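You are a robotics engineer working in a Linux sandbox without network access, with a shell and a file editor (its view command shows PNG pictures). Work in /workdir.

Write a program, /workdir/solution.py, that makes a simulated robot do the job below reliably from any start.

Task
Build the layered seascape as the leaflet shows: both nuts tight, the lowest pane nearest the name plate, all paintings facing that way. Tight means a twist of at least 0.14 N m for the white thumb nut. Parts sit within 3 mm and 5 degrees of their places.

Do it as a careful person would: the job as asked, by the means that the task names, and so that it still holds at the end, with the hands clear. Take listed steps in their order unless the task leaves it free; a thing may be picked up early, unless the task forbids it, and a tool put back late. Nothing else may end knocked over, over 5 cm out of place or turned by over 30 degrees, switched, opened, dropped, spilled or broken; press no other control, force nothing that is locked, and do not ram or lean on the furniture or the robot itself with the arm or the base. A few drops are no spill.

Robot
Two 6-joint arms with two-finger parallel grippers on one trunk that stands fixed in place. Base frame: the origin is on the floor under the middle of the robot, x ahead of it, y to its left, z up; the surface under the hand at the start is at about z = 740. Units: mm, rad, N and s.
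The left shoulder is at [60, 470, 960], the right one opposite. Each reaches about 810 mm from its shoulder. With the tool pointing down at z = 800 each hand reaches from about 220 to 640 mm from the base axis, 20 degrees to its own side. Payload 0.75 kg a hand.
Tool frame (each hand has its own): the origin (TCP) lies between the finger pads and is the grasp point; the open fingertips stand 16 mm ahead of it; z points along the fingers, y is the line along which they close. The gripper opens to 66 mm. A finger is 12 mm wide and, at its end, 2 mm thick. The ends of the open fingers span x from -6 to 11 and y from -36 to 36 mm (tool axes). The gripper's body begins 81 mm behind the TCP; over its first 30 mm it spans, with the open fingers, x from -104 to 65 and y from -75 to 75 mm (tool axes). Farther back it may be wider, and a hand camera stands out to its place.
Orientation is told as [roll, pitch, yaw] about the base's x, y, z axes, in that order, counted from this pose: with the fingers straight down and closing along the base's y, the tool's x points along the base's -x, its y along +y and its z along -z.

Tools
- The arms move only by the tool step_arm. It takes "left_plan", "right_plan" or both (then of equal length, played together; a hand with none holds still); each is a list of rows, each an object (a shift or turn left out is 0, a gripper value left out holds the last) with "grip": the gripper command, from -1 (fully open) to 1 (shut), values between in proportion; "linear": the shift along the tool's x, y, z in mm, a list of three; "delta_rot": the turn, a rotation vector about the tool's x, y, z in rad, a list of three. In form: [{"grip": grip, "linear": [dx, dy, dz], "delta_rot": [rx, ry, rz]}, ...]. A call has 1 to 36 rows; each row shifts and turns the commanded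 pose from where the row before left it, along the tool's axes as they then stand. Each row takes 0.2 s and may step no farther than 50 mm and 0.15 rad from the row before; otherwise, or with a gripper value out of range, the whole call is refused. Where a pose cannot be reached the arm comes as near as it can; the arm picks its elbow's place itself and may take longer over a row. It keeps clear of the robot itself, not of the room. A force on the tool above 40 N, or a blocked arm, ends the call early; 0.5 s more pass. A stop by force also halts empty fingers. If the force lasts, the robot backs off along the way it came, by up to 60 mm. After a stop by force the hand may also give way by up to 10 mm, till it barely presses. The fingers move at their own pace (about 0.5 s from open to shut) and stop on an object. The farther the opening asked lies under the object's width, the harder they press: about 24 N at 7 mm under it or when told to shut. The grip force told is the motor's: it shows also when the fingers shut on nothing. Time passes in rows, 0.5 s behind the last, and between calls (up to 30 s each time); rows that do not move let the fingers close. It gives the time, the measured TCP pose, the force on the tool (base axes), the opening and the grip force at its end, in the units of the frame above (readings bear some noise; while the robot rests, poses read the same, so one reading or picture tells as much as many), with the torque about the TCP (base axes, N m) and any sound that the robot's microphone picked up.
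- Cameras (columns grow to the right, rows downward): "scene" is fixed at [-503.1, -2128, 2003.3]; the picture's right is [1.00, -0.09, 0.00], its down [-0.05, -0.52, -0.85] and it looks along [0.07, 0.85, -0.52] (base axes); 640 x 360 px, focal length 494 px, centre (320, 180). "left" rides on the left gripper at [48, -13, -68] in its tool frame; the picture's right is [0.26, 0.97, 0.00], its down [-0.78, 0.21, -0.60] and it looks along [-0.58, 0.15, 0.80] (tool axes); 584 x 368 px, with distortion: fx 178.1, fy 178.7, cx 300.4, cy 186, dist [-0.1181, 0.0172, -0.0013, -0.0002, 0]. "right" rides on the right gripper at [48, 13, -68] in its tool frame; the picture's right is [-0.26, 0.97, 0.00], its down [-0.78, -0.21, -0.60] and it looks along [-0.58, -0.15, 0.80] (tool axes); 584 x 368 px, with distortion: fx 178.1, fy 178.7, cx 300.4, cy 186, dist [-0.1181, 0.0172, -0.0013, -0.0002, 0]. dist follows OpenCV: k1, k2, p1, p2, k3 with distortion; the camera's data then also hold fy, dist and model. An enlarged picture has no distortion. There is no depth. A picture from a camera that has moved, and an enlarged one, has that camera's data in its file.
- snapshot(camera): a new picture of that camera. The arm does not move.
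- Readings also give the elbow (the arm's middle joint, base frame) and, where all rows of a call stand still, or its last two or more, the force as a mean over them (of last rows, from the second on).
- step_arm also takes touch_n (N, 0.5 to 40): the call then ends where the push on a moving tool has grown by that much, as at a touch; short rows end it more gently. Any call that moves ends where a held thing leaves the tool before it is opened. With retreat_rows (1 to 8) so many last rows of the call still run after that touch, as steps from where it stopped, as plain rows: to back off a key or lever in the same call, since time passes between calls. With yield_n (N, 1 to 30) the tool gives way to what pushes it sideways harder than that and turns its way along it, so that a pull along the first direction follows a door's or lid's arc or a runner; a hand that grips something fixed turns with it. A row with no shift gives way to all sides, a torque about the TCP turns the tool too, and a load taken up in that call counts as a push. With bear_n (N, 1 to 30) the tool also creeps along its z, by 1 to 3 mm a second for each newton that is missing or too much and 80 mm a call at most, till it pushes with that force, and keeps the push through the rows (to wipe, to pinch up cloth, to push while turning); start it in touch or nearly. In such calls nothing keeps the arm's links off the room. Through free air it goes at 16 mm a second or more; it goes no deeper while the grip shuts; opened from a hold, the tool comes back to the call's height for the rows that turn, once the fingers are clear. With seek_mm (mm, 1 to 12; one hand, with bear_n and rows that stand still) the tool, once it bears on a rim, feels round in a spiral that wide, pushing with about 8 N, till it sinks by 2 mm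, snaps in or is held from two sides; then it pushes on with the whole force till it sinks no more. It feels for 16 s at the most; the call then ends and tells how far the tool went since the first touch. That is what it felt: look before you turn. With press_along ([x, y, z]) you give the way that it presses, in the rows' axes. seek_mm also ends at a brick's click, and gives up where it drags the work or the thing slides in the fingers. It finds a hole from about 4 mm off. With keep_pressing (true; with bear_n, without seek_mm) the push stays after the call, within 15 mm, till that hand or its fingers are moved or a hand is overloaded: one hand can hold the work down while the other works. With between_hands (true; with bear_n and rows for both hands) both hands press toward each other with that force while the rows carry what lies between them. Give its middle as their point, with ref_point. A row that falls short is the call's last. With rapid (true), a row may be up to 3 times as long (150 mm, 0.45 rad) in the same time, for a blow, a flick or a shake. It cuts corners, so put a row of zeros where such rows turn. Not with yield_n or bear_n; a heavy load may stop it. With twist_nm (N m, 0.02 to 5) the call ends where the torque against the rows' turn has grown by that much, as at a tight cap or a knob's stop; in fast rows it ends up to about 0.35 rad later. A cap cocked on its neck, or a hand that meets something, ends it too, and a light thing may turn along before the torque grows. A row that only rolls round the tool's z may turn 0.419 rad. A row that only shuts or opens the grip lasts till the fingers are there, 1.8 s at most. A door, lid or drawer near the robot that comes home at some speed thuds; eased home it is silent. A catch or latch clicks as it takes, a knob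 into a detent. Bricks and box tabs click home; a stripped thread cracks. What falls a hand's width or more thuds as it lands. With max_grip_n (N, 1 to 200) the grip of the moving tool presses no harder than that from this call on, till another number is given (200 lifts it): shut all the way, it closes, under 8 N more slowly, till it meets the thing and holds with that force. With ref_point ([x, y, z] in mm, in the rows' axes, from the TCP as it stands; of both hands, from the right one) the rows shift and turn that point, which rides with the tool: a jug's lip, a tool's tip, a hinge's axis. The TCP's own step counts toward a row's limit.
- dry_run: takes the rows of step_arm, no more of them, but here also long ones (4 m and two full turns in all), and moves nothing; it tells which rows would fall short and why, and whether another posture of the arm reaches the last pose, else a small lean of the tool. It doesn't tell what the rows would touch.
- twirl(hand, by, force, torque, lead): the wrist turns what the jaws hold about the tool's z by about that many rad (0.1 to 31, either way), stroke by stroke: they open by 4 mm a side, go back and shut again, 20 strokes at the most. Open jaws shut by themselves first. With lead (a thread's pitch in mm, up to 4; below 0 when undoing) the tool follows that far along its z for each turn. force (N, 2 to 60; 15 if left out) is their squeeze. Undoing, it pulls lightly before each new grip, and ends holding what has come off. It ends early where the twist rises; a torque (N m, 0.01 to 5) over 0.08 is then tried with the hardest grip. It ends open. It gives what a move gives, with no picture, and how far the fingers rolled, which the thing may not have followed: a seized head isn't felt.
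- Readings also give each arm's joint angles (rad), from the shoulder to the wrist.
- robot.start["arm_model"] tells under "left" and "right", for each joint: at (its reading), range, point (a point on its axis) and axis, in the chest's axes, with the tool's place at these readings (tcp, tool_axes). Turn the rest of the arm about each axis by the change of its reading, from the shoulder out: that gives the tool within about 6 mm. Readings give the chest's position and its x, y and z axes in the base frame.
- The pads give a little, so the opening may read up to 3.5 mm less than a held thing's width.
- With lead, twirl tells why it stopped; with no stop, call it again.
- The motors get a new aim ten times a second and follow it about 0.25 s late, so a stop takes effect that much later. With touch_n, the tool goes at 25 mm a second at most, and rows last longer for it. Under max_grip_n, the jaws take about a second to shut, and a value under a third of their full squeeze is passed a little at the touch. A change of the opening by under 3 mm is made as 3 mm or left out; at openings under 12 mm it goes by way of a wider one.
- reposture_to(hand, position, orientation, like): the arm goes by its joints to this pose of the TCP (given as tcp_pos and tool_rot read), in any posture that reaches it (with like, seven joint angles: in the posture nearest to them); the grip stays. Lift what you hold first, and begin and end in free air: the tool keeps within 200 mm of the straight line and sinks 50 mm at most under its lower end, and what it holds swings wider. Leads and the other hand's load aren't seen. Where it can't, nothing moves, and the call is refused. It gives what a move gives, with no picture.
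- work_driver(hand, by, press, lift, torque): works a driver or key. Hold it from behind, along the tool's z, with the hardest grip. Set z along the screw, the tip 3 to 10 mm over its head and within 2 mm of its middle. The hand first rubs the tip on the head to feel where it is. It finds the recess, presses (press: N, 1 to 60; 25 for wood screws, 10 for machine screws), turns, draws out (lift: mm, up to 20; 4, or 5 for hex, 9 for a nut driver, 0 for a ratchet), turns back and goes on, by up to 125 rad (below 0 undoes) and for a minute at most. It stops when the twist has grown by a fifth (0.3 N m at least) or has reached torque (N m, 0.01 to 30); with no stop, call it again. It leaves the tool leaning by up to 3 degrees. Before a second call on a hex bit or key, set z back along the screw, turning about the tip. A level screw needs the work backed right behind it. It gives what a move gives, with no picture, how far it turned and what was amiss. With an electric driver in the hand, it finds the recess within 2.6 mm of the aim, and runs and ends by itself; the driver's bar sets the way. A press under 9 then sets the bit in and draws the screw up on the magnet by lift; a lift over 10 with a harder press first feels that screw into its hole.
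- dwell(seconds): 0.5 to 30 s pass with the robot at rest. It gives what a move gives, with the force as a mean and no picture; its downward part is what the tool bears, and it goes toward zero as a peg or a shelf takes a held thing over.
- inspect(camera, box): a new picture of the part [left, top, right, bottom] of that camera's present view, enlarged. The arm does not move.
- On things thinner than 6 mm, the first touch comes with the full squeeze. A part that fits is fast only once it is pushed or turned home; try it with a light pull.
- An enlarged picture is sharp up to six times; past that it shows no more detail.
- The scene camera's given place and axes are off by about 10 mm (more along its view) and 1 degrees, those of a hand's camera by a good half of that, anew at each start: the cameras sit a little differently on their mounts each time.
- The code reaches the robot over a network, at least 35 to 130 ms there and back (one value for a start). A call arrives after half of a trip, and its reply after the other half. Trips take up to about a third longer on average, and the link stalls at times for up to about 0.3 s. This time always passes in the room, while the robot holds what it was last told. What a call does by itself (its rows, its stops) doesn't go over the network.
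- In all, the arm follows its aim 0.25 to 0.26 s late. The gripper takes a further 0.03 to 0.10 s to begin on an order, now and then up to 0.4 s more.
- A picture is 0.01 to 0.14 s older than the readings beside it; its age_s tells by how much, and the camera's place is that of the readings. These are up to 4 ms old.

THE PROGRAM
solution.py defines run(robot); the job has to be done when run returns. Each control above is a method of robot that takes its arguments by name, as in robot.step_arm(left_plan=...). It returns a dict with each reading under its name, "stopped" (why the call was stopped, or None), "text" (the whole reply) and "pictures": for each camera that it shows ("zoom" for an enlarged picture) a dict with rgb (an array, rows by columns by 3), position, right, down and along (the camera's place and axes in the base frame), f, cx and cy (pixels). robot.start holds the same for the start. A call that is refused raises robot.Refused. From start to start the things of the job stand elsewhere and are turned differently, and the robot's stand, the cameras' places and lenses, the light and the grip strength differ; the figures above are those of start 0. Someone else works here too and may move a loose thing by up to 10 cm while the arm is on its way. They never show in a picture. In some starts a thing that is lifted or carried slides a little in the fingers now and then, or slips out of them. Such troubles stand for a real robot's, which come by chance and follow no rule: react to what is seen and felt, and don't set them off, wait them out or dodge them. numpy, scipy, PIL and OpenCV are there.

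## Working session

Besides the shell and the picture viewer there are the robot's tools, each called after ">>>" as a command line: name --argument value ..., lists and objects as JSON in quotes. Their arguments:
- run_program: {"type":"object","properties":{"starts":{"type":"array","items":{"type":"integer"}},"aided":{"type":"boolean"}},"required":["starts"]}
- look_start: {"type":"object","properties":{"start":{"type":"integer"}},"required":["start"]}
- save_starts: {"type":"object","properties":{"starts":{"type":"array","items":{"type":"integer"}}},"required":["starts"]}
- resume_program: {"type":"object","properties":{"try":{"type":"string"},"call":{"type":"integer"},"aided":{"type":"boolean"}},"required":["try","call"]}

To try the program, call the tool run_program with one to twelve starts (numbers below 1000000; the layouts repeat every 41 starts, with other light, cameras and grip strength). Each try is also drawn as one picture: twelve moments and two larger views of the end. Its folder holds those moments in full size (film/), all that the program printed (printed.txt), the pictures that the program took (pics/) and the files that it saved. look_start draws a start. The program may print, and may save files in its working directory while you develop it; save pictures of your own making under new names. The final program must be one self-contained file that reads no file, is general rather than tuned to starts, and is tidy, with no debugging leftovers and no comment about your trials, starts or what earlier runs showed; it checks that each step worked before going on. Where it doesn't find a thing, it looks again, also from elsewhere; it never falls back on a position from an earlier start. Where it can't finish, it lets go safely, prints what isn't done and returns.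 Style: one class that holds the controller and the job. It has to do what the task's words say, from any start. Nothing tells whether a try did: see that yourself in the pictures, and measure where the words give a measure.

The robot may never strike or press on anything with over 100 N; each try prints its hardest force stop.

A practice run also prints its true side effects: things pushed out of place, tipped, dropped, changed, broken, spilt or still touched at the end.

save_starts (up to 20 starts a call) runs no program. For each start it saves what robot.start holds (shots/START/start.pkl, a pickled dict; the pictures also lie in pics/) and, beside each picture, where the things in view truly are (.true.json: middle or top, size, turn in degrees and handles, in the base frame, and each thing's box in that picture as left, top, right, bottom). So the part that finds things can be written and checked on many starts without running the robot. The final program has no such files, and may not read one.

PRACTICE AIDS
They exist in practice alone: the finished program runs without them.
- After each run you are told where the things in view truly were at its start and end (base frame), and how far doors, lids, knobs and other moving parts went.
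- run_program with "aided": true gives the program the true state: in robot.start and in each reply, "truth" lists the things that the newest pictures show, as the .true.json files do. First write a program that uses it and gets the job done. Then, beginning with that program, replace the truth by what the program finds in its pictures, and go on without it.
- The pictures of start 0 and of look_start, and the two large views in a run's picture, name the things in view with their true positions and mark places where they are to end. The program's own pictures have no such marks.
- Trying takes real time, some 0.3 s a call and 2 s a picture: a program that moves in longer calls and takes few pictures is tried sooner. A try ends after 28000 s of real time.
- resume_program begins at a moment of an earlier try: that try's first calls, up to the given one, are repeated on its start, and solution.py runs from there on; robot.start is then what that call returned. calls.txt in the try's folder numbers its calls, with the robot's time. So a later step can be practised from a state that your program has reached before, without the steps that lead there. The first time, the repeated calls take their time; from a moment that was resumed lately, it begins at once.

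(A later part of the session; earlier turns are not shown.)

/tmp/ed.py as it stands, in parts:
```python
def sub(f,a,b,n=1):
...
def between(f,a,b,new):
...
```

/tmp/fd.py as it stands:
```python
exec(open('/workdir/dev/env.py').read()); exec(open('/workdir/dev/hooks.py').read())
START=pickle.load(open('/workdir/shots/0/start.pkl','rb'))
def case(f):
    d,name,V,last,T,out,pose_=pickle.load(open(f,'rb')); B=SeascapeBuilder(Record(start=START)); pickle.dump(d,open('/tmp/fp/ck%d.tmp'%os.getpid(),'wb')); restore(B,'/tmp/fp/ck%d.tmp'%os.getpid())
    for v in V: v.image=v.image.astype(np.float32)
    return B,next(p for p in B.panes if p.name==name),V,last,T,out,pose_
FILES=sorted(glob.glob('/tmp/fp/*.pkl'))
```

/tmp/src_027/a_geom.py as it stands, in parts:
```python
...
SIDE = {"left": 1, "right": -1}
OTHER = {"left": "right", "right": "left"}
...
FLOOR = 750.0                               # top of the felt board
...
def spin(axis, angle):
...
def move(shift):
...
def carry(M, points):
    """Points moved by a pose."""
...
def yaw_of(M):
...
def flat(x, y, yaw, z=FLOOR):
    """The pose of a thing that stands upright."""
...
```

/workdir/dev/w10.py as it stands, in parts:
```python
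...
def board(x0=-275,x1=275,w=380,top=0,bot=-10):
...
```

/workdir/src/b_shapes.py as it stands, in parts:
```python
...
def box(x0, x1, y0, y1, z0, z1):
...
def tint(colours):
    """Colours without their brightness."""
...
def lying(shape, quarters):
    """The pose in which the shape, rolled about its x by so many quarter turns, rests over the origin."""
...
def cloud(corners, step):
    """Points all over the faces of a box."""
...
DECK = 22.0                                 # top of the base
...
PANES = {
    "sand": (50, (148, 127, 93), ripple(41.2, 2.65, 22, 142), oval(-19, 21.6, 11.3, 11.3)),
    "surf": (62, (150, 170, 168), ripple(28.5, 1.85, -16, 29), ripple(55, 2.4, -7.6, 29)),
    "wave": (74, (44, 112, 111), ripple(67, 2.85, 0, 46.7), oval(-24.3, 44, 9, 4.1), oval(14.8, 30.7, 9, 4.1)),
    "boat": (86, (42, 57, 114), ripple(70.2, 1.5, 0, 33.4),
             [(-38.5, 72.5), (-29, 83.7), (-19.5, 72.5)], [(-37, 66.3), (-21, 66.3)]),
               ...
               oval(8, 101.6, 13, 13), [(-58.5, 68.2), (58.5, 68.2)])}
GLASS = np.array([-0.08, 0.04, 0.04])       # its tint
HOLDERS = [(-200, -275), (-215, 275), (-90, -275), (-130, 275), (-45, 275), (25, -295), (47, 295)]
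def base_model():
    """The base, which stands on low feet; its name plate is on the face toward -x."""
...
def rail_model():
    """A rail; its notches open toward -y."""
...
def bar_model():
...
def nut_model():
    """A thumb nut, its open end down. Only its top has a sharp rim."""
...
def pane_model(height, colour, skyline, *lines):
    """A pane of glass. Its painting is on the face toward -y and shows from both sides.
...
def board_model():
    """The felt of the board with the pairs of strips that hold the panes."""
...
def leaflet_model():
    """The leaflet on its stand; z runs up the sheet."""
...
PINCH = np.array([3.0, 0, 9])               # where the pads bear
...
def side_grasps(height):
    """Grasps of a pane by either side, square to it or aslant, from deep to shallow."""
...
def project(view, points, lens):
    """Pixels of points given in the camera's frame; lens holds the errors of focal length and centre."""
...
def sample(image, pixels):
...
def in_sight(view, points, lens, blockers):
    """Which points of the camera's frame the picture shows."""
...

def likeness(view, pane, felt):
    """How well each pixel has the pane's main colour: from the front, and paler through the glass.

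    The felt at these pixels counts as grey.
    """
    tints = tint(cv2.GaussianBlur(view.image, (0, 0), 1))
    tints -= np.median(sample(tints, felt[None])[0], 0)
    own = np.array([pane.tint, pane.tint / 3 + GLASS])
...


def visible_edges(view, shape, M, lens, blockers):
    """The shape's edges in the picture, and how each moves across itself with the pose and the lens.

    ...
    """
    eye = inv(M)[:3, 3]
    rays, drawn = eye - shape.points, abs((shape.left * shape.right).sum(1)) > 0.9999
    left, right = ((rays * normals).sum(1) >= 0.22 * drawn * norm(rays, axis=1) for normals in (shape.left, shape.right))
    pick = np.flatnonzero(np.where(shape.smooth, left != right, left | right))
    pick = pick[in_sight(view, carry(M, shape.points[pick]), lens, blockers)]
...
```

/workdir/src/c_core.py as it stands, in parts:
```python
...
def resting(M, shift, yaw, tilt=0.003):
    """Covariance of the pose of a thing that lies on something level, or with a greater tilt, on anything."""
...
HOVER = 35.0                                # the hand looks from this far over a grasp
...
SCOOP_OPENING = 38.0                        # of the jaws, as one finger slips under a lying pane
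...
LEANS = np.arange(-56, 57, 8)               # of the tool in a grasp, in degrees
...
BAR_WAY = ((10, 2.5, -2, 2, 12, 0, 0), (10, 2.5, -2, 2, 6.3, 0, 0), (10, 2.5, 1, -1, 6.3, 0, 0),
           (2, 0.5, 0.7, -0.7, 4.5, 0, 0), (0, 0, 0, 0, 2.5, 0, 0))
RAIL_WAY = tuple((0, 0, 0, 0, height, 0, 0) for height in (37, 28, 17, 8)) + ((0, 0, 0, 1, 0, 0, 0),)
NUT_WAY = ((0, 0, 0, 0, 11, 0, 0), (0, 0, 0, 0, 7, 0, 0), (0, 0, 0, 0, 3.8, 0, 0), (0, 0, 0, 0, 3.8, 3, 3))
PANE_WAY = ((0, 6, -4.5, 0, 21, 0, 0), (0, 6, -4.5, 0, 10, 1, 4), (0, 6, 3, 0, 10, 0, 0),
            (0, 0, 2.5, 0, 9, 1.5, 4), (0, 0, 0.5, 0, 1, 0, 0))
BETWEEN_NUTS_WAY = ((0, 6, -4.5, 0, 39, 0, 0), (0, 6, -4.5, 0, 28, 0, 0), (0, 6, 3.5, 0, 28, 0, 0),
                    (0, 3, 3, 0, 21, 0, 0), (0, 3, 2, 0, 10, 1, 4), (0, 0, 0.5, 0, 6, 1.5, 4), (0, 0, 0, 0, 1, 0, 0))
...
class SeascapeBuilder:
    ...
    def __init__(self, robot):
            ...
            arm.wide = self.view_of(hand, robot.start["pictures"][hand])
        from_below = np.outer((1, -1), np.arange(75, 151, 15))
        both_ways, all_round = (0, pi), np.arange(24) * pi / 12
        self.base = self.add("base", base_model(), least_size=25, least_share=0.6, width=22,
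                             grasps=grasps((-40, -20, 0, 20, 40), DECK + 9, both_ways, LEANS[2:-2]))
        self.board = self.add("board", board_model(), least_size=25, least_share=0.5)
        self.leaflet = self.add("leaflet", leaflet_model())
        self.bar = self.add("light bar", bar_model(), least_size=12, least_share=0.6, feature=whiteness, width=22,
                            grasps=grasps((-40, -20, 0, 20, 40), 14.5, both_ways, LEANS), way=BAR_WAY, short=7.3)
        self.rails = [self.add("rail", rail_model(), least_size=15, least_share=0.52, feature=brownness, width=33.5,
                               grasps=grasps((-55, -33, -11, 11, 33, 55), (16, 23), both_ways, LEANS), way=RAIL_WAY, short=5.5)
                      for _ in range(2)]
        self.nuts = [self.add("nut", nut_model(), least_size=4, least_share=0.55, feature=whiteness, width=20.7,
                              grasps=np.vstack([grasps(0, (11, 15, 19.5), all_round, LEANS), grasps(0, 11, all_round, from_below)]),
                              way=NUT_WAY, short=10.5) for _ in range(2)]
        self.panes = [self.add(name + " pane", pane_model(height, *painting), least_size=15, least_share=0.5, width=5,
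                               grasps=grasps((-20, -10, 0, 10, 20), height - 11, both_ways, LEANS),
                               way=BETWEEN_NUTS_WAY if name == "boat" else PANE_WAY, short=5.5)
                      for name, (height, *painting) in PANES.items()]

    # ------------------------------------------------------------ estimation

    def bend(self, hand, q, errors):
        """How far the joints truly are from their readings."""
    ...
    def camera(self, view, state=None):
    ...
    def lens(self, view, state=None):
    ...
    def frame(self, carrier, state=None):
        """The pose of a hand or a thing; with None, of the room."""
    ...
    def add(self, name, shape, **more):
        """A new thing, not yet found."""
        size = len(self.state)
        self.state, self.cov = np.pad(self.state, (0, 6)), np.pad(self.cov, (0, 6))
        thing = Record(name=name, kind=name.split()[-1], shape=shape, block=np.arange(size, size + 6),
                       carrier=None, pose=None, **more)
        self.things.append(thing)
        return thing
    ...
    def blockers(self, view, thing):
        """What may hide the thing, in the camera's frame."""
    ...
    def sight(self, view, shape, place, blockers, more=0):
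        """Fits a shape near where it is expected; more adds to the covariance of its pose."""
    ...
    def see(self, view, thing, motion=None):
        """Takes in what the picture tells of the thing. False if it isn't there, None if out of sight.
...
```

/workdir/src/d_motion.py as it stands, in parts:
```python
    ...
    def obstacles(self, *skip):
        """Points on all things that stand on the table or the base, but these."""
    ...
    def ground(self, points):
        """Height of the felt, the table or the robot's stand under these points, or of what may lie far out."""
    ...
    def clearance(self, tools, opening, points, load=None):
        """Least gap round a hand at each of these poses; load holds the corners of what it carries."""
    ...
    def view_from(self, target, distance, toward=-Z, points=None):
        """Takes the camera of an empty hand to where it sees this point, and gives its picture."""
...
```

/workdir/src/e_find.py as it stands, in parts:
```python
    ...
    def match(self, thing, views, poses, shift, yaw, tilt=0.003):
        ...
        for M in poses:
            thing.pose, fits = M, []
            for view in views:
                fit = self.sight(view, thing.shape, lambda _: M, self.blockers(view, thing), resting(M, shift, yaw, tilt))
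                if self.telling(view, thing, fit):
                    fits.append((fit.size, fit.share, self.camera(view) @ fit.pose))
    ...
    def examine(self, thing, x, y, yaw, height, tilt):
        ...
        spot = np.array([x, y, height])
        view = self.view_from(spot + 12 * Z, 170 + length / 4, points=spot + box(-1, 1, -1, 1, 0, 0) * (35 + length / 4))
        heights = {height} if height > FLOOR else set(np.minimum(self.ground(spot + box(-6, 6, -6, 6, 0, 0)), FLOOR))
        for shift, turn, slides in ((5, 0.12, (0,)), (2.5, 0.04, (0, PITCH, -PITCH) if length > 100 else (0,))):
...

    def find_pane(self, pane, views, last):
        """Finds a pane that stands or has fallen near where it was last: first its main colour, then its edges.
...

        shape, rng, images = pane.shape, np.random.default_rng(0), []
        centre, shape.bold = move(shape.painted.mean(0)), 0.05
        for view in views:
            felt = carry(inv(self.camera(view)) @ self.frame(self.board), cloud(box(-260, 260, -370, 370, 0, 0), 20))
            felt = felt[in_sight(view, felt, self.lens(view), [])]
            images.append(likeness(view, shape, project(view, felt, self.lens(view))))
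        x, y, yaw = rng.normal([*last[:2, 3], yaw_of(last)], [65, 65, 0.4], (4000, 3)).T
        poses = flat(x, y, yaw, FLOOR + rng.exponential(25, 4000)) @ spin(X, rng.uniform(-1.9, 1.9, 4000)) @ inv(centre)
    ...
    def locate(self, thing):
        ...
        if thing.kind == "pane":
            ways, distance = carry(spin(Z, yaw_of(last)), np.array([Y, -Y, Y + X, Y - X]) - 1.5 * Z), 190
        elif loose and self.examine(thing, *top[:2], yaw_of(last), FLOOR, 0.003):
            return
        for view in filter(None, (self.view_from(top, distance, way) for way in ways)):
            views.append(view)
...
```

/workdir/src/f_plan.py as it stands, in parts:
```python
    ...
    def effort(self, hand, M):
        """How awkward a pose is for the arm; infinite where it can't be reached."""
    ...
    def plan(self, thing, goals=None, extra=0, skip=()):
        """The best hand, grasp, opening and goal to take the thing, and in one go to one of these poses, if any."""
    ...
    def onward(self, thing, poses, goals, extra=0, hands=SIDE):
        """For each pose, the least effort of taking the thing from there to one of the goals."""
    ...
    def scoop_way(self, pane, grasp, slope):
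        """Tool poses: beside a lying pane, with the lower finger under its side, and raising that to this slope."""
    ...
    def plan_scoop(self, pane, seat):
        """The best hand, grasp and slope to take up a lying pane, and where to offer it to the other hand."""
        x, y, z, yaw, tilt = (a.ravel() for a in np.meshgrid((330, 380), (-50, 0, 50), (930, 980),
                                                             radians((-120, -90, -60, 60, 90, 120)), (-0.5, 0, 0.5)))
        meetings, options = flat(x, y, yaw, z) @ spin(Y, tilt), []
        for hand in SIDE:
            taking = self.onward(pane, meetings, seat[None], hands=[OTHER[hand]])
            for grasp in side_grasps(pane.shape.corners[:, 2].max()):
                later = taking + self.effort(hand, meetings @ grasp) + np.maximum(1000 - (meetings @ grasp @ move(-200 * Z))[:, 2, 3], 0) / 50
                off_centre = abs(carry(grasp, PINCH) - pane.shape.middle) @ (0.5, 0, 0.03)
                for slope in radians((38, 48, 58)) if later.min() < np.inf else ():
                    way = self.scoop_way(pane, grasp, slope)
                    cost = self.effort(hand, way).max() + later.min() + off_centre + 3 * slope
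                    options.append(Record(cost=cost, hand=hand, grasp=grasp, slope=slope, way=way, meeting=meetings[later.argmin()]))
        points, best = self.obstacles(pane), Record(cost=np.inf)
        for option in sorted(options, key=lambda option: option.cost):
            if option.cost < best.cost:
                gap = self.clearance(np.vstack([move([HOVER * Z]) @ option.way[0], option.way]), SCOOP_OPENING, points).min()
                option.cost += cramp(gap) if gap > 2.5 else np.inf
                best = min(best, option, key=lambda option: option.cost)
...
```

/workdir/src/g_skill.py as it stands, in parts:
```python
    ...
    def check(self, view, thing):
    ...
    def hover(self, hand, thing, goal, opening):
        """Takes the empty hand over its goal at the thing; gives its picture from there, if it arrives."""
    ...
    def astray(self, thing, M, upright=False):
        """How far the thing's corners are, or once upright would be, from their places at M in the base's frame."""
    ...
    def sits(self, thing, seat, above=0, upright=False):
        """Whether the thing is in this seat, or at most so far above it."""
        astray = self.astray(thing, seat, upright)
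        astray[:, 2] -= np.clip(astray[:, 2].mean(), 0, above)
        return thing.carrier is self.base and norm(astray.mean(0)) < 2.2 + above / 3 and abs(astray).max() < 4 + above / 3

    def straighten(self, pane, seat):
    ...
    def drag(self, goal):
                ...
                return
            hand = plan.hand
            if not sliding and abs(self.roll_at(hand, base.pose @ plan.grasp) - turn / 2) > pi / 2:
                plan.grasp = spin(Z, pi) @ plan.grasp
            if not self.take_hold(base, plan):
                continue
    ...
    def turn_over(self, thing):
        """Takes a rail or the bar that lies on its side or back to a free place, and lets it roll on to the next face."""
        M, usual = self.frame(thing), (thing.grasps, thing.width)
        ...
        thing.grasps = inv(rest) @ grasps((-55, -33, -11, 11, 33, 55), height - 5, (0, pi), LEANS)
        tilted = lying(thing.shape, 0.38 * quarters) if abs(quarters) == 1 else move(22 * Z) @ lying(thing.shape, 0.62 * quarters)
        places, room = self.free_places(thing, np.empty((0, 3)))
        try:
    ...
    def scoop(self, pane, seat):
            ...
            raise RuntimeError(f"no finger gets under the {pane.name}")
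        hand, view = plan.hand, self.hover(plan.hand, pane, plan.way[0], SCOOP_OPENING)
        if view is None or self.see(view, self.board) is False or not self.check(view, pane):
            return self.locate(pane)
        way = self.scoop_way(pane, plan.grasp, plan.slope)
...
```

View /tmp/m.png

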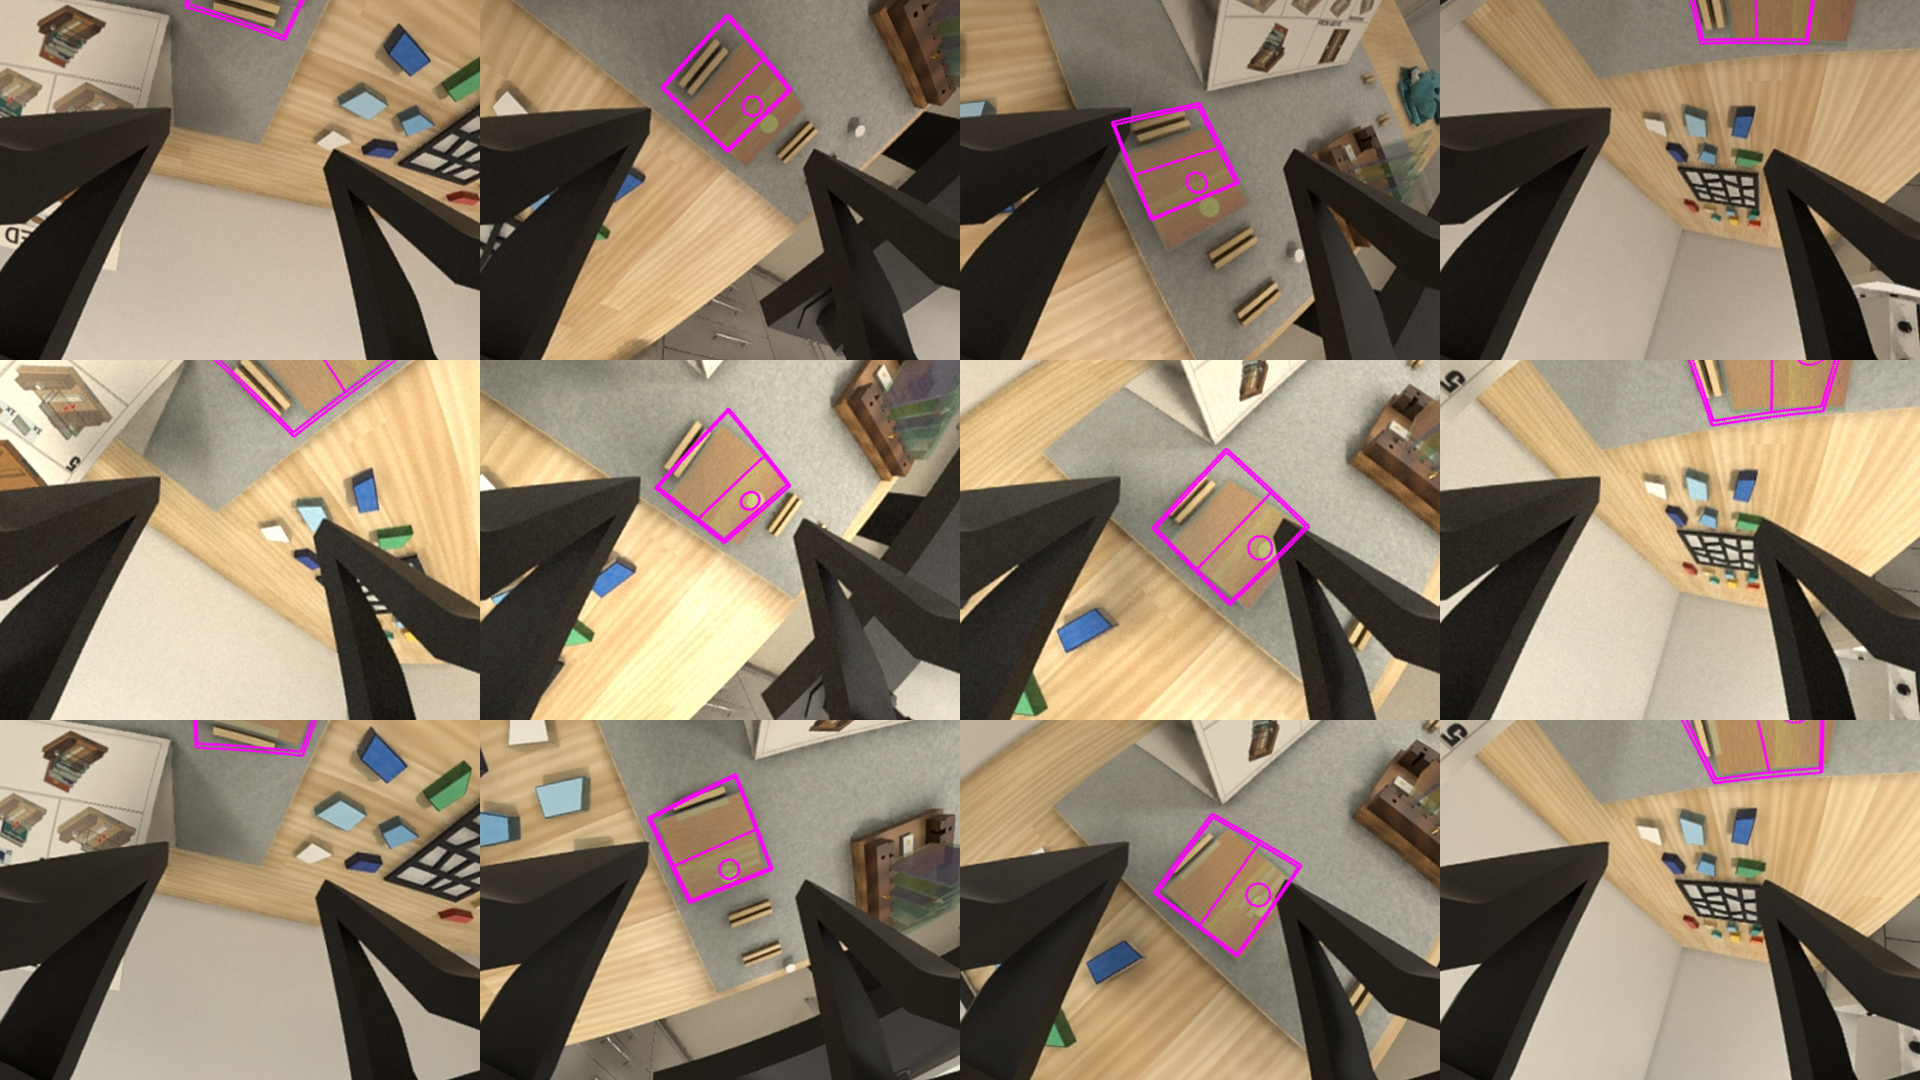

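```bash
cd /workdir && cp -r src /tmp/src_030 && cp /tmp/fp_old/*.pkl /tmp/fp/ && cat > /tmp/t13.py <<'E'
exec(open('/tmp/fd.py').read())
k,n=int(sys.argv[1]),int(sys.argv[2]); pat=sys.argv[3].split(',')
for f in FILES[k::n]:
    B,p,V,last,T,out,M=case(f)
    if len(V)!=4 or not any(q in p.name for q in pat): continue
    ok=B.find_pane(p,V,last); M=B.frame(p) if ok else np.eye(4)
    d=carry(M,p.shape.middle)-T['centre']; tl=degrees(np.arccos(min(1,M[2,2])))
    print(f[8:15],p.name[:6],f"t{T['tilt']:3d} z{T['centre'][2]:.0f}",'ok ' if ok and norm(d)<11 and abs(tl-T['tilt'])<4 else 'BAD' if ok else '-- ',d.round() if ok else '',flush=True)
E
export OMP_NUM_THREADS=1; (python3 /tmp/t13.py 0 2 sunset,sand & python3 /tmp/t13.py 1 2 sunset,sand; wait) | sort > /tmp/a0.txt
cat > /tmp/e6.py <<'E'
exec(open('/tmp/ed.py').read())
sub('src/e_find.py','''            felt = carry(inv(self.camera(view)) @ self.frame(self.board), cloud(box(-260, 260, -370, 370, 0, 0), 20))
            felt = felt[in_sight(view, felt, self.lens(view), [])]
            images.append(likeness(view, shape, project(view, felt, self.lens(view))))
''','''            M, lens = inv(self.camera(view)) @ self.frame(self.board), self.lens(view)
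            felt = carry(M, cloud(box(-260, 260, -370, 370, 0, 0), 20))
            image = likeness(view, shape, project(view, felt[in_sight(view, felt, lens, [])], lens))
            strips, wood = carry(M, self.board.shape.cloud), np.zeros(image.shape[:2], np.uint8)
            for pixel in project(view, strips[in_sight(view, strips, lens, [])], lens).astype(int):
                cv2.circle(wood, pixel.tolist(), 3, 1, -1)
            images.append(np.where(wood[..., None], np.minimum(image, 0.3), image))
''')
E
python3 /tmp/e6.py; (python3 /tmp/t13.py 0 2 sunset,sand & python3 /tmp/t13.py 1 2 sunset,sand; wait) | sort > /tmp/a1.txt; paste /tmp/a0.txt <(cut -c24- /tmp/a1.txt)
```

```text
246_526 sunset t  0 z811 ok  [ 1. -2. -0.]	1 ok  [ 1. -2. -0.]
246_534 sunset t  0 z811 ok  [ 1. -2. -1.]	1 ok  [ 1. -2. -1.]
247_180 sand p t 90 z752 --  	2 --  
249_165 sand p t108 z760 ok  [2. 4. 1.]	0 ok  [2. 4. 1.]
252_149 sand p t 11 z786 ok  [ 4.  1. -0.]	6 ok  [ 4.  1. -0.]
252_500 sunset t 90 z752 ok  [ 6. -0. -3.]	2 ok  [ 6. -0. -3.]
254_162 sand p t108 z760 ok  [5. 3. 1.]	0 ok  [5. 3. 1.]
257_146 sand p t  0 z787 ok  [-7. -4. -0.]	7 ok  [-7. -4. -0.]
257_154 sand p t  0 z787 ok  [-7. -4. -0.]	7 ok  [-7. -4. -0.]
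260_211 sand p t  0 z787 ok  [ 2. -3. -1.]	7 ok  [ 2. -3. -1.]
260_219 sand p t  0 z787 ok  [ 2. -3. -1.]	7 ok  [ 2. -3. -1.]
261_193 sand p t  0 z775 ok  [ 0. -1. -0.]	5 ok  [ 0. -1. -0.]
261_201 sand p t  0 z775 ok  [ 0. -1. -0.]	5 ok  [ 0. -1. -0.]
267_179 sand p t  0 z775 ok  [-6. -1.  0.]	5 ok  [-6. -1.  0.]
267_187 sand p t  0 z775 ok  [-7. -0. -0.]	5 ok  [-7. -0. -0.]
268_165 sand p t  0 z787 ok  [ 0. -2. -1.]	7 ok  [ 0. -2. -1.]
268_173 sand p t  0 z787 ok  [ 0. -2. -0.]	7 ok  [ 0. -2. -0.]
288_218 sand p t108 z760 ok  [-1.  3.  1.]	0 ok  [-1.  3.  1.]
288_236 sand p t108 z760 ok  [-0.  3. -0.]	0 ok  [-0.  3. -0.]
288_546 sunset t 90 z764 --  	4 ok  [-5.  4.  0.]
290_481 sunset t 79 z764 --  	4 ok  [-2.  7. -1.]
293_521 sunset t 79 z764 --  	4 ok  [ 5. -0. -2.]
303_190 sand p t  0 z775 ok  [ 2.  0. -1.]	5 ok  [ 2.  0. -1.]
303_603 sunset t  0 z811 ok  [ 3. -2. -1.]	1 ok  [ 3. -2. -1.]
310_511 sunset t 82 z766 ok  [ 5. -7. -4.]	6 ok  [ 5. -7. -4.]
```

```bash
cd /workdir && cat > /tmp/e7.py <<'E'
exec(open('/tmp/ed.py').read())
between('src/e_find.py','''        shape, rng, images = pane.shape''','''        x, y, yaw = rng.normal(''','''        shape, rng = pane.shape, np.random.default_rng(0)
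        centre, shape.bold = move(shape.painted.mean(0)), 0.05
        felt = cloud(box(-260, 260, -370, 370, 0, 0), 20)
        images = [likeness(view, shape, self.on_board(view, felt), self.on_board(view, self.board.shape.cloud))
                  for view in views]
''')
sub('src/e_find.py','''    def find_pane(self, pane, views, last):''','''    def on_board(self, view, points):
        """The pixels of those of these points on the board that the picture shows."""
        points = carry(inv(self.camera(view)) @ self.frame(self.board), points)
        return project(view, points[in_sight(view, points, self.lens(view), [])], self.lens(view))

    def find_pane(self, pane, views, last):''')
between('src/b_shapes.py','def likeness(view, pane, felt):','def visible_edges(','''def likeness(view, pane, felt, wood):
    """How well each pixel has the pane's main colour: from the front, and paler through the glass.

    The pixels of felt count as grey. Those round the pixels of wood, which may have the same colour, tell little.
    """
    tints = tint(cv2.GaussianBlur(view.image, (0, 0), 1))
    tints -= np.median(sample(tints, felt[None])[0], 0)
    own = np.array([pane.tint, pane.tint / 3 + GLASS_TINT])
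    miss = norm(tints[:, :, None] - own, axis=3) / np.minimum(0.025 + 0.5 * norm(own, axis=1), 0.27)
    most = np.ones(miss.shape[:2])
    for pixel in wood.astype(int):
        cv2.circle(most, pixel.tolist(), 3, 0.3, -1)
    return np.minimum(1 / (1 + miss ** 4), most[..., None]).astype(np.float32)


''')
sub('src/b_shapes.py','GLASS = np.array([-0.08, 0.04, 0.04])       # its tint','GLASS_TINT = np.array([-0.08, 0.04, 0.04])')
sub('src/e_find.py','''            ways, distance = carry(spin(Z, yaw_of(last)), np.array([Y, -Y, Y + X, Y - X]) - 1.5 * Z), 190
''','''            ways, distance = carry(spin(Z, yaw_of(last)), np.array([Y, -Y, Y + X, Y - X]) - 1.5 * Z), 190
            if loose:
                top[2], distance = (top[2] + FLOOR) / 2, 210
''')
E
python3 /tmp/e7.py; export OMP_NUM_THREADS=1; (python3 /tmp/t13.py 0 2 pane & python3 /tmp/t13.py 1 2 pane; wait) | sort > /tmp/a2.txt; grep -c ok /tmp/a2.txt; grep -v ok /tmp/a2.txt; dev/lg.sh 030_start288 218 227 | head -30;  dev/lg.sh 030_start298 112 124 | head -30
```

```text
85
247_180 sand p t 90 z752 --  
254_276 surf p t104 z759 BAD [-3.  4. -4.]
259_240 surf p t 90 z752 --  
260_440 lighth t 78 z762 BAD [11. -4. -1.]
303_288 wave p t 90 z752 --  
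310_269 wave p t 90 z752 --  
218 see board True 0.76/161/0.7 moved (-0.5,-0.4,-1.3|-0.1,0.0,0.0) pose (600.5,29.3,750.1|-0.0,0.0,1.5)
218 SEARCH sand pane
218 FIND_PANE sand pane
218 MATCH sand pane
218 see sand pane True 0.82/118/0.5 moved (-0.0,-0.7,-0.1|-1.5,-0.0,0.2) pose (405.1,-241.9,769.7|83.4,-83.0,-57.7)
218 see sand pane True 0.77/112/1.2 moved (-0.4,-1.4,-0.8|-1.4,-0.0,-0.5) pose (405.6,-241.8,769.1|82.7,-81.6,-58.9)
218 see sand pane True 0.77/111/0.9 moved (1.0,-0.5,0.3|0.0,-0.1,-0.1) pose (405.7,-242.1,768.7|82.9,-81.5,-59.0)
218 see sand pane True 0.81/114/0.9 moved (-0.5,-0.0,0.3|0.1,0.3,0.1) pose (405.9,-241.8,768.6|82.8,-81.5,-58.9)
218 MATCH -> True
218 FIND_PANE -> True
218 SEARCH -> None
218 LOCATE -> None
218 RECOVER -> None
218 SCOOP sand pane
220 travel right True [ 394.74 -312.48 809.96] miss [ 0.49 -0.37 0.51]
221 see board True 0.79/144/1.1 moved (-0.1,0.1,-0.1|-0.1,-0.1,0.1) pose (600.6,29.5,750.1|-0.0,0.0,1.5)
221 see sand pane True 0.64/98/1.2 0.63/101/0.9 0.64/102/0.8 moved (-0.4,0.1,-0.8|-0.1,0.0,-0.1) pose (406.3,-241.4,768.8|82.8,-81.4,-58.9)
221 DESCEND right
222 glide right True miss [ 1.19 -0.75 0.57] F [-9.2, -2.6, 6.5] op 37.6 
223 glide right True miss [ 0.02 0.1 -0.08] F [2.6, -1.1, 4.6] op 37.6 
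224 glide right True miss [ 1.03 -0.02 1.51] F [-10.7, -4.0, 14.1] op 37.0 
224 DESCEND -> True
225 STOPPED step_arm stopped in row 4 (right hand): the force on the tool passed its limit at 40 N (the readings are from after the stop)
225 TEXT stops so far: 1, the hardest at 40 N
225 glide right False miss [ 4.8 -19.64 1.78] F [-0.8, 2.8, -1.3] op 37.0 
226 TEXT stops so far: 1, the hardest at 40 N
226 grip right 21.0 -> 21.1 0.2
227 TEXT stops so far: 1, the hardest at 40 N
227 glide right True miss [-2.03 -0.19 -2.58] F [9.2, 1.1, -10.6] op 21.1 
227 LOCATE sand pane
112 MATCH rail
112 see rail True 0.69/404/0.7 moved (-0.0,0.0,0.1|-0.2,-0.0,0.0) pose (352.7,-5.5,750.2|-0.0,-0.1,89.3)
112 MATCH -> True
112 MATCH rail
112 see rail True 0.68/404/0.5 moved (0.0,-0.0,-0.0|-0.1,-0.0,-0.0) pose (352.5,-5.6,750.2|-0.0,-0.1,89.3)
112 MATCH -> True
112 EXAMINE -> True
112 LOCATE -> None
112 SET_DOWN -> None
112 MOUNT rail
112 STAGE rail
112 PLAN rail ('right', 0, 6.3, 41.5, '(-9.5,0.0,25.0|0.0,0.0,0.0)')
112 STAGE -> ..
112 PICK rail
112 TAKE_HOLD rail
114 travel right True [352.41 -15.07 810.17] miss [-0.31 0.52 0.57]
115 see rail True 0.76/243/0.8 0.76/243/0.7 0.76/243/0.5 moved (0.1,-0.5,-0.4|0.0,-0.0,0.1) pose (352.9,-5.5,750.1|-0.0,-0.1,89.4)
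115 DESCEND right
116 glide right True miss [-1.33 -1.77 0.19] F [1.9, 2.4, 5.3] op 41.5 
117 glide right True miss [-1.3 -1.88 -0.99] F [-9.5, -13.3, 3.4] op 41.5 
118 glide right True miss [ 0.48 -0.77 0.29] F [-5.7, -8.5, 5.3] op 41.5 
118 DESCEND -> True
119 grip right 0 -> 32.6 33.5
119 TAKE_HOLD -> True
120 STOPPED step_arm stopped in row 5 (right hand): the held thing left the tool
120 RECOVER rail
120 RELEASE right rail
121 grip right 49.5 -> 49.2 0.0
122 glide right True miss [ 1.01 -0.28 -0.72] F [0.9, 0.6, -8.1] op 49.2 
122 RELEASE -> None
```

```bash
cd /workdir && cat src/a_geom.py src/z_run.py; cat src/*.py > /tmp/all.py; awk 'length>120{print FILENAME":"FNR": "length}' src/*.py; python3 - <<'E'
import ast,re,collections
src=open('/tmp/all.py').read(); t=ast.parse(src)
names=[]
for n in ast.walk(t):
    if isinstance(n,(ast.FunctionDef,ast.ClassDef)): names.append(n.name)
for n in t.body:
    if isinstance(n,ast.Assign):
        for x in ast.walk(n.targets[0]):
            if isinstance(x,ast.Name): names.append(x.id)
    if isinstance(n,(ast.Import,ast.ImportFrom)): names+=[(a.asname or a.name) for a in n.names]
for n in set(names):
    if len(re.findall(r'\b'+n+r'\b',src))<2: print('unused',n)
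E
python3 -m pyflakes /tmp/all.py 2>&1 | head
```

```text
"""Builds the layered seascape: light bar, rails, thumb nuts, then the panes.

The hand cameras fit edge models of the parts. One Kalman filter holds the
errors of both arms and the poses of all parts, so that every picture also
calibrates the arm that took it. Units are mm and rad; poses are 4 x 4
matrices, and the geometry helpers work on stacks of them.
"""
import contextlib
import functools
import itertools
from types import SimpleNamespace as Record

import cv2
import numpy as np
from numpy import degrees, pi, radians
from numpy.linalg import inv, norm
from scipy.spatial import ConvexHull, KDTree
from scipy.spatial.transform import Rotation

X, Y, Z = np.eye(3)
SIDE = {"left": 1, "right": -1}
OTHER = {"left": "right", "right": "left"}
DOWN = np.diag([-1.0, 1, -1, 1])            # the tool at roll = pitch = yaw = 0
FLOOR = 750.0                               # top of the felt board
TABLE = 740.0


# ---------------------------------------------------------------- geometry

def pose(turn=(0, 0, 0), shift=(0, 0, 0)):
    """The pose with this rotation vector and this position."""
    turn, shift = np.broadcast_arrays(np.asarray(turn, float), np.asarray(shift, float))
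    M = np.zeros(turn.shape[:-1] + (4, 4))
    M[..., :3, :3] = Rotation.from_rotvec(turn.reshape(-1, 3).copy()).as_matrix().reshape(turn.shape + (3,))
    M[..., :3, 3], M[..., 3, 3] = shift, 1
    return M


def spin(axis, angle):
    return pose(np.multiply.outer(angle, axis))


def move(shift):
    return pose(shift=shift)


def twist(M):
    """Rotation vector and position of a pose, as six numbers."""
    turn = Rotation.from_matrix(M[..., :3, :3].reshape(-1, 3, 3)).as_rotvec()
    return np.concatenate([turn.reshape(M.shape[:-2] + (3,)), M[..., :3, 3]], -1)


def untwist(t):
    return pose(t[..., :3], t[..., 3:])


def adjoint(M):
    """Turns a small twist about the frame M into one about the frame that M is given in."""
    turn = M[:3, :3]
    return np.block([[turn, np.zeros((3, 3))], [np.cross(M[:3, 3], turn, axis=0), turn]])


def carry(M, points):
    """Points moved by a pose."""
    return np.asarray(points, float) @ np.swapaxes(M[..., :3, :3], -1, -2) + (
        M[..., None, :3, 3] if np.ndim(points) > 1 else M[..., :3, 3])


def yaw_of(M):
    return np.arctan2(M[..., 1, 0], M[..., 0, 0])


def wrap(angle):
    return (angle + pi) % (2 * pi) - pi


def flat(x, y, yaw, z=FLOOR):
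    """The pose of a thing that stands upright."""
    return pose(np.multiply.outer(yaw, Z), np.stack(np.broadcast_arrays(x, y, z), -1))


def slid(M, toward):
    """The pose, shifted level and turned about the upright till it is like the other one."""
    return flat(*toward[:2, 3], yaw_of(toward @ inv(M)), M[2, 3]) @ move(-M[:3, 3]) @ M


def line(a, b, step=20):
    """Poses from just after a to b, along a straight line."""
    way = twist(inv(a) @ b)
    count = 1 + int(max(norm(way[3:]), 150 * norm(way[:3])) / step)
    return a @ untwist(np.outer(np.arange(1, count + 1) / count, way))


def reading_pose(reply, hand):
    turn = Rotation.from_euler("xyz", reply[hand + "_tool_rot"]).as_rotvec()
    return pose(turn, reply[hand + "_tcp_pos"]) @ DOWN


# ---------------------------------------------------------------- the arms

AIM_LOW = np.array([-3.04, -1.8, 0.25, -3.04, 0.05, -3.04])
AIM_HIGH = np.array([3.04, 1.215, 3.09, 3.04, 2.19, 3.04])
JOINT_LOW = np.array([-2.0, -1.7, 0.2, -3.0, 0.3, -3.0])            # what plans keep to
JOINT_HIGH = np.array([2.6, 1.19, 2.9, 3.0, 2.16, 3.0])
JOINT_FRICTION = np.array([2.5, 8.0, 7.5, 2.6, 4.5, 3.0]) / 1000
JOINT_GIVE = np.array([0, -3.1, -1.7, -10.0, -6.0, 0]) / 1000       # rad per N m of weight
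WORTH_TURNING = np.array([0.7, 2.5, 2.0, 1.5, 1.5, 1.5]) / 1000     # least move for which a joint reverses
REACH = 598.0                               # shoulder to wrist
UPPER_ARM = np.array([59.55, 0, 300])


def shoulder(hand):
    return np.array([60.0, 470 * SIDE[hand], 960])


def links(hand, q):
    """The frames of the six joints, and last that of the tool."""
    axes = (-SIDE[hand] * Z, Y, Y) + (-SIDE[hand] * Z, Y, -SIDE[hand] * Z)
    steps = (shoulder(hand), 0 * Z, UPPER_ARM, 300 * Z, 0 * Z, 0 * Z)
    frames = [np.eye(4)]
    for k, (axis, step) in enumerate(zip(axes, steps)):
        frames.append(frames[-1] @ pose(np.multiply.outer(q[..., k], axis), step))
    return frames[1:] + [frames[-1] @ move(200 * Z)], axes


def forward(hand, q):
    return links(hand, q)[0][-1]


def stretch(hand, M):
    """Distance from the shoulder to the wrist."""
    return norm(M[..., :3, 3] - 200 * M[..., :3, 2] - shoulder(hand), axis=-1)


def backward(hand, M):
    """Joint angles for a tool pose, elbow up."""
    wrist = M[..., :3, 3] - 200 * M[..., :3, 2] - shoulder(hand)
    upper, crook = norm(UPPER_ARM), np.arctan2(UPPER_ARM[0], UPPER_ARM[2])
    bend = np.arccos(np.clip((norm(wrist, axis=-1) ** 2 - upper ** 2 - 9e4) / (600 * upper), -1, 1))
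    bearing = np.arctan2(wrist[..., 1], wrist[..., 0])
    slope = (np.arctan2(norm(wrist[..., :2], axis=-1), wrist[..., 2])
             - np.arctan2(300 * np.sin(bend), upper + 300 * np.cos(bend)))
    W = spin(Y, -slope - bend) @ spin(Z, -bearing) @ M
    side = SIDE[hand]
    return np.stack([-side * bearing, slope - crook, bend + crook,
                     -side * np.arctan2(W[..., 1, 2], W[..., 0, 2]),
                     np.arccos(np.clip(W[..., 2, 2], -1, 1)),
                     -side * np.arctan2(W[..., 2, 1], -W[..., 2, 0])], -1)


def weight_torques(hand, q):
    """Torque (N m) of the arm's own weight about each joint."""
    frames, axes = links(hand, q)
    masses = ((1, 0.8, UPPER_ARM * 0.6), (2, 0.7, 170 * Z), (5, 0.9, 90 * Z))
    total = np.zeros(np.shape(q))
    for link, mass, centre in masses:
        point = carry(frames[link], centre)
        for k in range(1, min(link, 4) + 1):
            lever = np.cross(point - frames[k][..., :3, 3], -9.8e-3 * mass * Z)
            total[..., k] += ((frames[k][..., :3, :3] @ axes[k]) * lever).sum(-1)
    return total


def within_reach(hand, M):
    """The pose, drawn level toward the shoulder as far as the arm's length asks."""
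    wrist = M[:3, 3] - 200 * M[:3, 2] - shoulder(hand)
    share = np.sqrt(max(REACH ** 2 - wrist[2] ** 2, 0)) / norm(wrist[:2])
    return move(min(share - 1, 0) * wrist * [1, 1, 0]) @ M


def rows_between(hand, a, b, pace=1.0):
    """Rows of step_arm that take the aim from one set of joint angles to another."""
    poses = forward(hand, np.linspace(a, b, 9))
    steps = twist(inv(poses[:-1]) @ poses[1:])
    size = max(norm(steps[:, :3], axis=1).max() / 0.14, norm(steps[:, 3:], axis=1).max() / 46) * 8
    poses = forward(hand, np.linspace(a, b, int(size / pace) + 2))
    return [{"delta_rot": step[:3].tolist(), "linear": step[3:].tolist()}
            for step in twist(inv(poses[:-1]) @ poses[1:])]


def grip_for(opening):
    return float(np.clip(1 - opening / 33, -1, 1))


def run(robot):
    SeascapeBuilder(robot).build()
src/b_shapes.py:302: 121
src/c_core.py:116: 127
src/c_core.py:119: 132
src/e_find.py:32: 122
src/e_find.py:134: 121
src/f_plan.py:126: 142
src/f_plan.py:131: 133
src/f_plan.py:135: 125
src/g_skill.py:233: 122
src/g_skill.py:359: 122
src/g_skill.py:365: 130
unused run
unused __init__
python3.13: No module named pyflakes
```

```bash
cd /workdir && cat > /tmp/e8.py <<'E'
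exec(open('/tmp/ed.py').read())
sub('src/b_shapes.py','''    left, right = ((rays * normals).sum(1) >= 0.22 * drawn * norm(rays, axis=1) for normals in (shape.left, shape.right))
''','''    least = 0.22 * drawn * norm(rays, axis=1)
    left, right = ((rays * normals).sum(1) >= least for normals in (shape.left, shape.right))
''')
between('src/c_core.py','''        from_below = np.outer(''','''    # ------------------------------------------------------------ estimation''','''        both_ways, all_round = (0, pi), np.arange(24) * pi / 12
        from_below = np.outer((1, -1), np.arange(75, 151, 15))
        nut_grasps = np.vstack([grasps(0, (11, 15, 19.5), all_round, LEANS), grasps(0, 11, all_round, from_below)])
        self.base = self.add("base", base_model(), least_size=25, least_share=0.6,
                             grasps=grasps((-40, -20, 0, 20, 40), DECK + 9, both_ways, LEANS[2:-2]), width=22)
        self.board = self.add("board", board_model(), least_size=25, least_share=0.5)
        self.leaflet = self.add("leaflet", leaflet_model())
        self.bar = self.add("light bar", bar_model(), least_size=12, least_share=0.6, feature=whiteness,
                            grasps=grasps((-40, -20, 0, 20, 40), 14.5, both_ways, LEANS), width=22,
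                            way=BAR_WAY, short=7.3)
        self.rails = [self.add("rail", rail_model(), least_size=15, least_share=0.52, feature=brownness,
                               grasps=grasps((-55, -33, -11, 11, 33, 55), (16, 23), both_ways, LEANS), width=33.5,
                               way=RAIL_WAY, short=5.5) for _ in range(2)]
        self.nuts = [self.add("nut", nut_model(), least_size=4, least_share=0.55, feature=whiteness,
                              grasps=nut_grasps, width=20.7, way=NUT_WAY, short=10.5) for _ in range(2)]
        self.panes = [self.add(name + " pane", pane_model(height, *painting), least_size=15, least_share=0.5,
                               grasps=grasps((-20, -10, 0, 10, 20), height - 11, both_ways, LEANS), width=5,
                               way=BETWEEN_NUTS_WAY if name == "boat" else PANE_WAY, short=5.5)
                      for name, (height, *painting) in PANES.items()]

''')
sub('src/c_core.py','''        """A new thing, not yet found."""
''','''        """A new thing, not yet found.

        A picture shows it if it bears out least_share of at least least_size of its edges; feature makes it
        stand out in a top view. It is gripped at this width, and is in its seat if less than short above that.
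        """
''')
sub('src/e_find.py','''                fit = self.sight(view, thing.shape, lambda _: M, self.blockers(view, thing), resting(M, shift, yaw, tilt))
''','''                fit = self.sight(view, thing.shape, lambda _: M, self.blockers(view, thing), spread)
''')
sub('src/e_find.py','''            thing.pose, fits = M, []
''','''            thing.pose, spread, fits = M, resting(M, shift, yaw, tilt), []
''')
sub('src/e_find.py','''        view = self.view_from(spot + 12 * Z, 170 + length / 4, points=spot + box(-1, 1, -1, 1, 0, 0) * (35 + length / 4))
''','''        square = box(-1, 1, -1, 1, 0, 0)
        view = self.view_from(spot + 12 * Z, 170 + length / 4, points=spot + (35 + length / 4) * square)
''')
sub('src/e_find.py','self.ground(spot + box(-6, 6, -6, 6, 0, 0))','self.ground(spot + 6 * square)')
between('src/f_plan.py','''        x, y, z, yaw, tilt = (a.ravel() for a in np.meshgrid((330, 380)''','''        points, best = self.obstacles(pane), Record(cost=np.inf)''','''        x, y, z, yaw, tilt = (a.ravel() for a in np.meshgrid(
            (330, 380), (-50, 0, 50), (930, 980), radians((-120, -90, -60, 60, 90, 120)), (-0.5, 0, 0.5)))
        meetings, options = flat(x, y, yaw, z) @ spin(Y, tilt), []
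        for hand in SIDE:
            taking = self.onward(pane, meetings, seat[None], hands=[OTHER[hand]])
            for grasp in side_grasps(pane.shape.corners[:, 2].max()):
                low_wrist = np.maximum(1000 - carry(meetings @ grasp, -200 * Z)[:, 2], 0) / 50
                later = taking + self.effort(hand, meetings @ grasp) + low_wrist
                off_centre = abs(carry(grasp, PINCH) - pane.shape.middle) @ (0.5, 0, 0.03)
                for slope in radians((38, 48, 58)) if later.min() < np.inf else ():
                    way = self.scoop_way(pane, grasp, slope)
                    options.append(Record(hand=hand, grasp=grasp, slope=slope, way=way, meeting=meetings[later.argmin()],
                                          cost=self.effort(hand, way).max() + later.min() + off_centre + 3 * slope))
''')
sub('src/f_plan.py','''                gap = self.clearance(np.vstack([move([HOVER * Z]) @ option.way[0], option.way]), SCOOP_OPENING, points).min()
''','''                tools = np.vstack([move([HOVER * Z]) @ option.way[0], option.way])
                gap = self.clearance(tools, SCOOP_OPENING, points).min()
''')
sub('src/f_plan.py','''                    way = self.scoop_way(pane, grasp, slope)
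                    options.append(Record(hand=hand, grasp=grasp, slope=slope, way=way, meeting=meetings[later.argmin()],
                                          cost=self.effort(hand, way).max() + later.min() + off_centre + 3 * slope))
''','''                    way, meeting = self.scoop_way(pane, grasp, slope), meetings[later.argmin()]
                    cost = self.effort(hand, way).max() + later.min() + off_centre + 3 * slope
                    options.append(Record(cost=cost, hand=hand, grasp=grasp, slope=slope, way=way, meeting=meeting))
''')
sub('src/g_skill.py','''        astray = self.astray(thing, seat, upright)
        astray[:, 2] -= np.clip(astray[:, 2].mean(), 0, above)
        return thing.carrier is self.base and norm(astray.mean(0)) < 2.2 + above / 3 and abs(astray).max() < 4 + above / 3
''','''        astray, play = self.astray(thing, seat, upright), above / 3
        astray[:, 2] -= np.clip(astray[:, 2].mean(), 0, above)
        return thing.carrier is self.base and norm(astray.mean(0)) < 2.2 + play and abs(astray).max() < 4 + play
''')
sub('src/g_skill.py','''"""Takes a rail or the bar that lies on its side or back to a free place, and lets it roll on to the next face."""''','''"""Takes a rail or the bar that lies on its side or back to a free place, and lets it roll to the next face."""''')
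sub('src/g_skill.py','''        tilted = lying(thing.shape, 0.38 * quarters) if abs(quarters) == 1 else move(22 * Z) @ lying(thing.shape, 0.62 * quarters)
''','''        share, drop = (0.38, 0) if abs(quarters) == 1 else (0.62, 22)
        tilted = move(drop * Z) @ lying(thing.shape, share * quarters)
''')
sub('src/g_skill.py','''        hand, view = plan.hand, self.hover(plan.hand, pane, plan.way[0], SCOOP_OPENING)
        if view is None or self.see(view, self.board) is False or not self.check(view, pane):
''','''        hand = plan.hand
        view = self.hover(hand, pane, plan.way[0], SCOOP_OPENING)
        if view is None or self.see(view, self.board) is False or not self.check(view, pane):
''')
E
python3 /tmp/e8.py; awk 'length>120{print FILENAME":"FNR": "length}' src/*.py; echo '{"to":"true"}' > cfg.json; OMP_NUM_THREADS=1 timeout 550 python3 dev/off.py 2; OMP_NUM_THREADS=1 timeout 100 python3 /tmp/t11.py 2>&1 | grep pkl | head -3; ./mk.sh j1
```

```text
2  ligh:l0/16 rail:l0/8 rail:r0/24 nut:l1/32>(298,-138) nut:l11/0>(298,182) home(400,27) base:l0/16 nut:r0/0 nut:l0/0 sand:r-0/8 <r-30,211> surf:l-0/8 <l-29,216> wave:r-0/16 <r-28,222> boat:l-0/8 <l-28,227> ligh:l-0/8 <l-27,232> hill:r0/24 <r-28,237> suns:l0/24 <l-26,243> sim 760 cpu 62
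246_386.pkl lighthouse pane [603.0, 306.0, 778.0] 72 est [605. 304. 777.] 71 roll 0 0.6s ('left', 27.0, array([46.,  0., 44.]), array([-0.91,  0.  ,  0.42]), 58)
246_404.pkl lighthouse pane [591.0, 330.0, 764.0] 90 est [593. 329. 764.] 89 roll 0 0.9s ('left', 29.6, array([-49.,   0.,  49.]), array([ 1., -0., -0.]), 38)
246_422.pkl lighthouse pane [594.0, 297.0, 764.0] 90 est [596. 295. 764.] 89 roll -1 0.7s ('left', 28.5, array([-49.,   0.,  43.]), array([ 1., -0., -0.]), 38)
2212 solution.py
```

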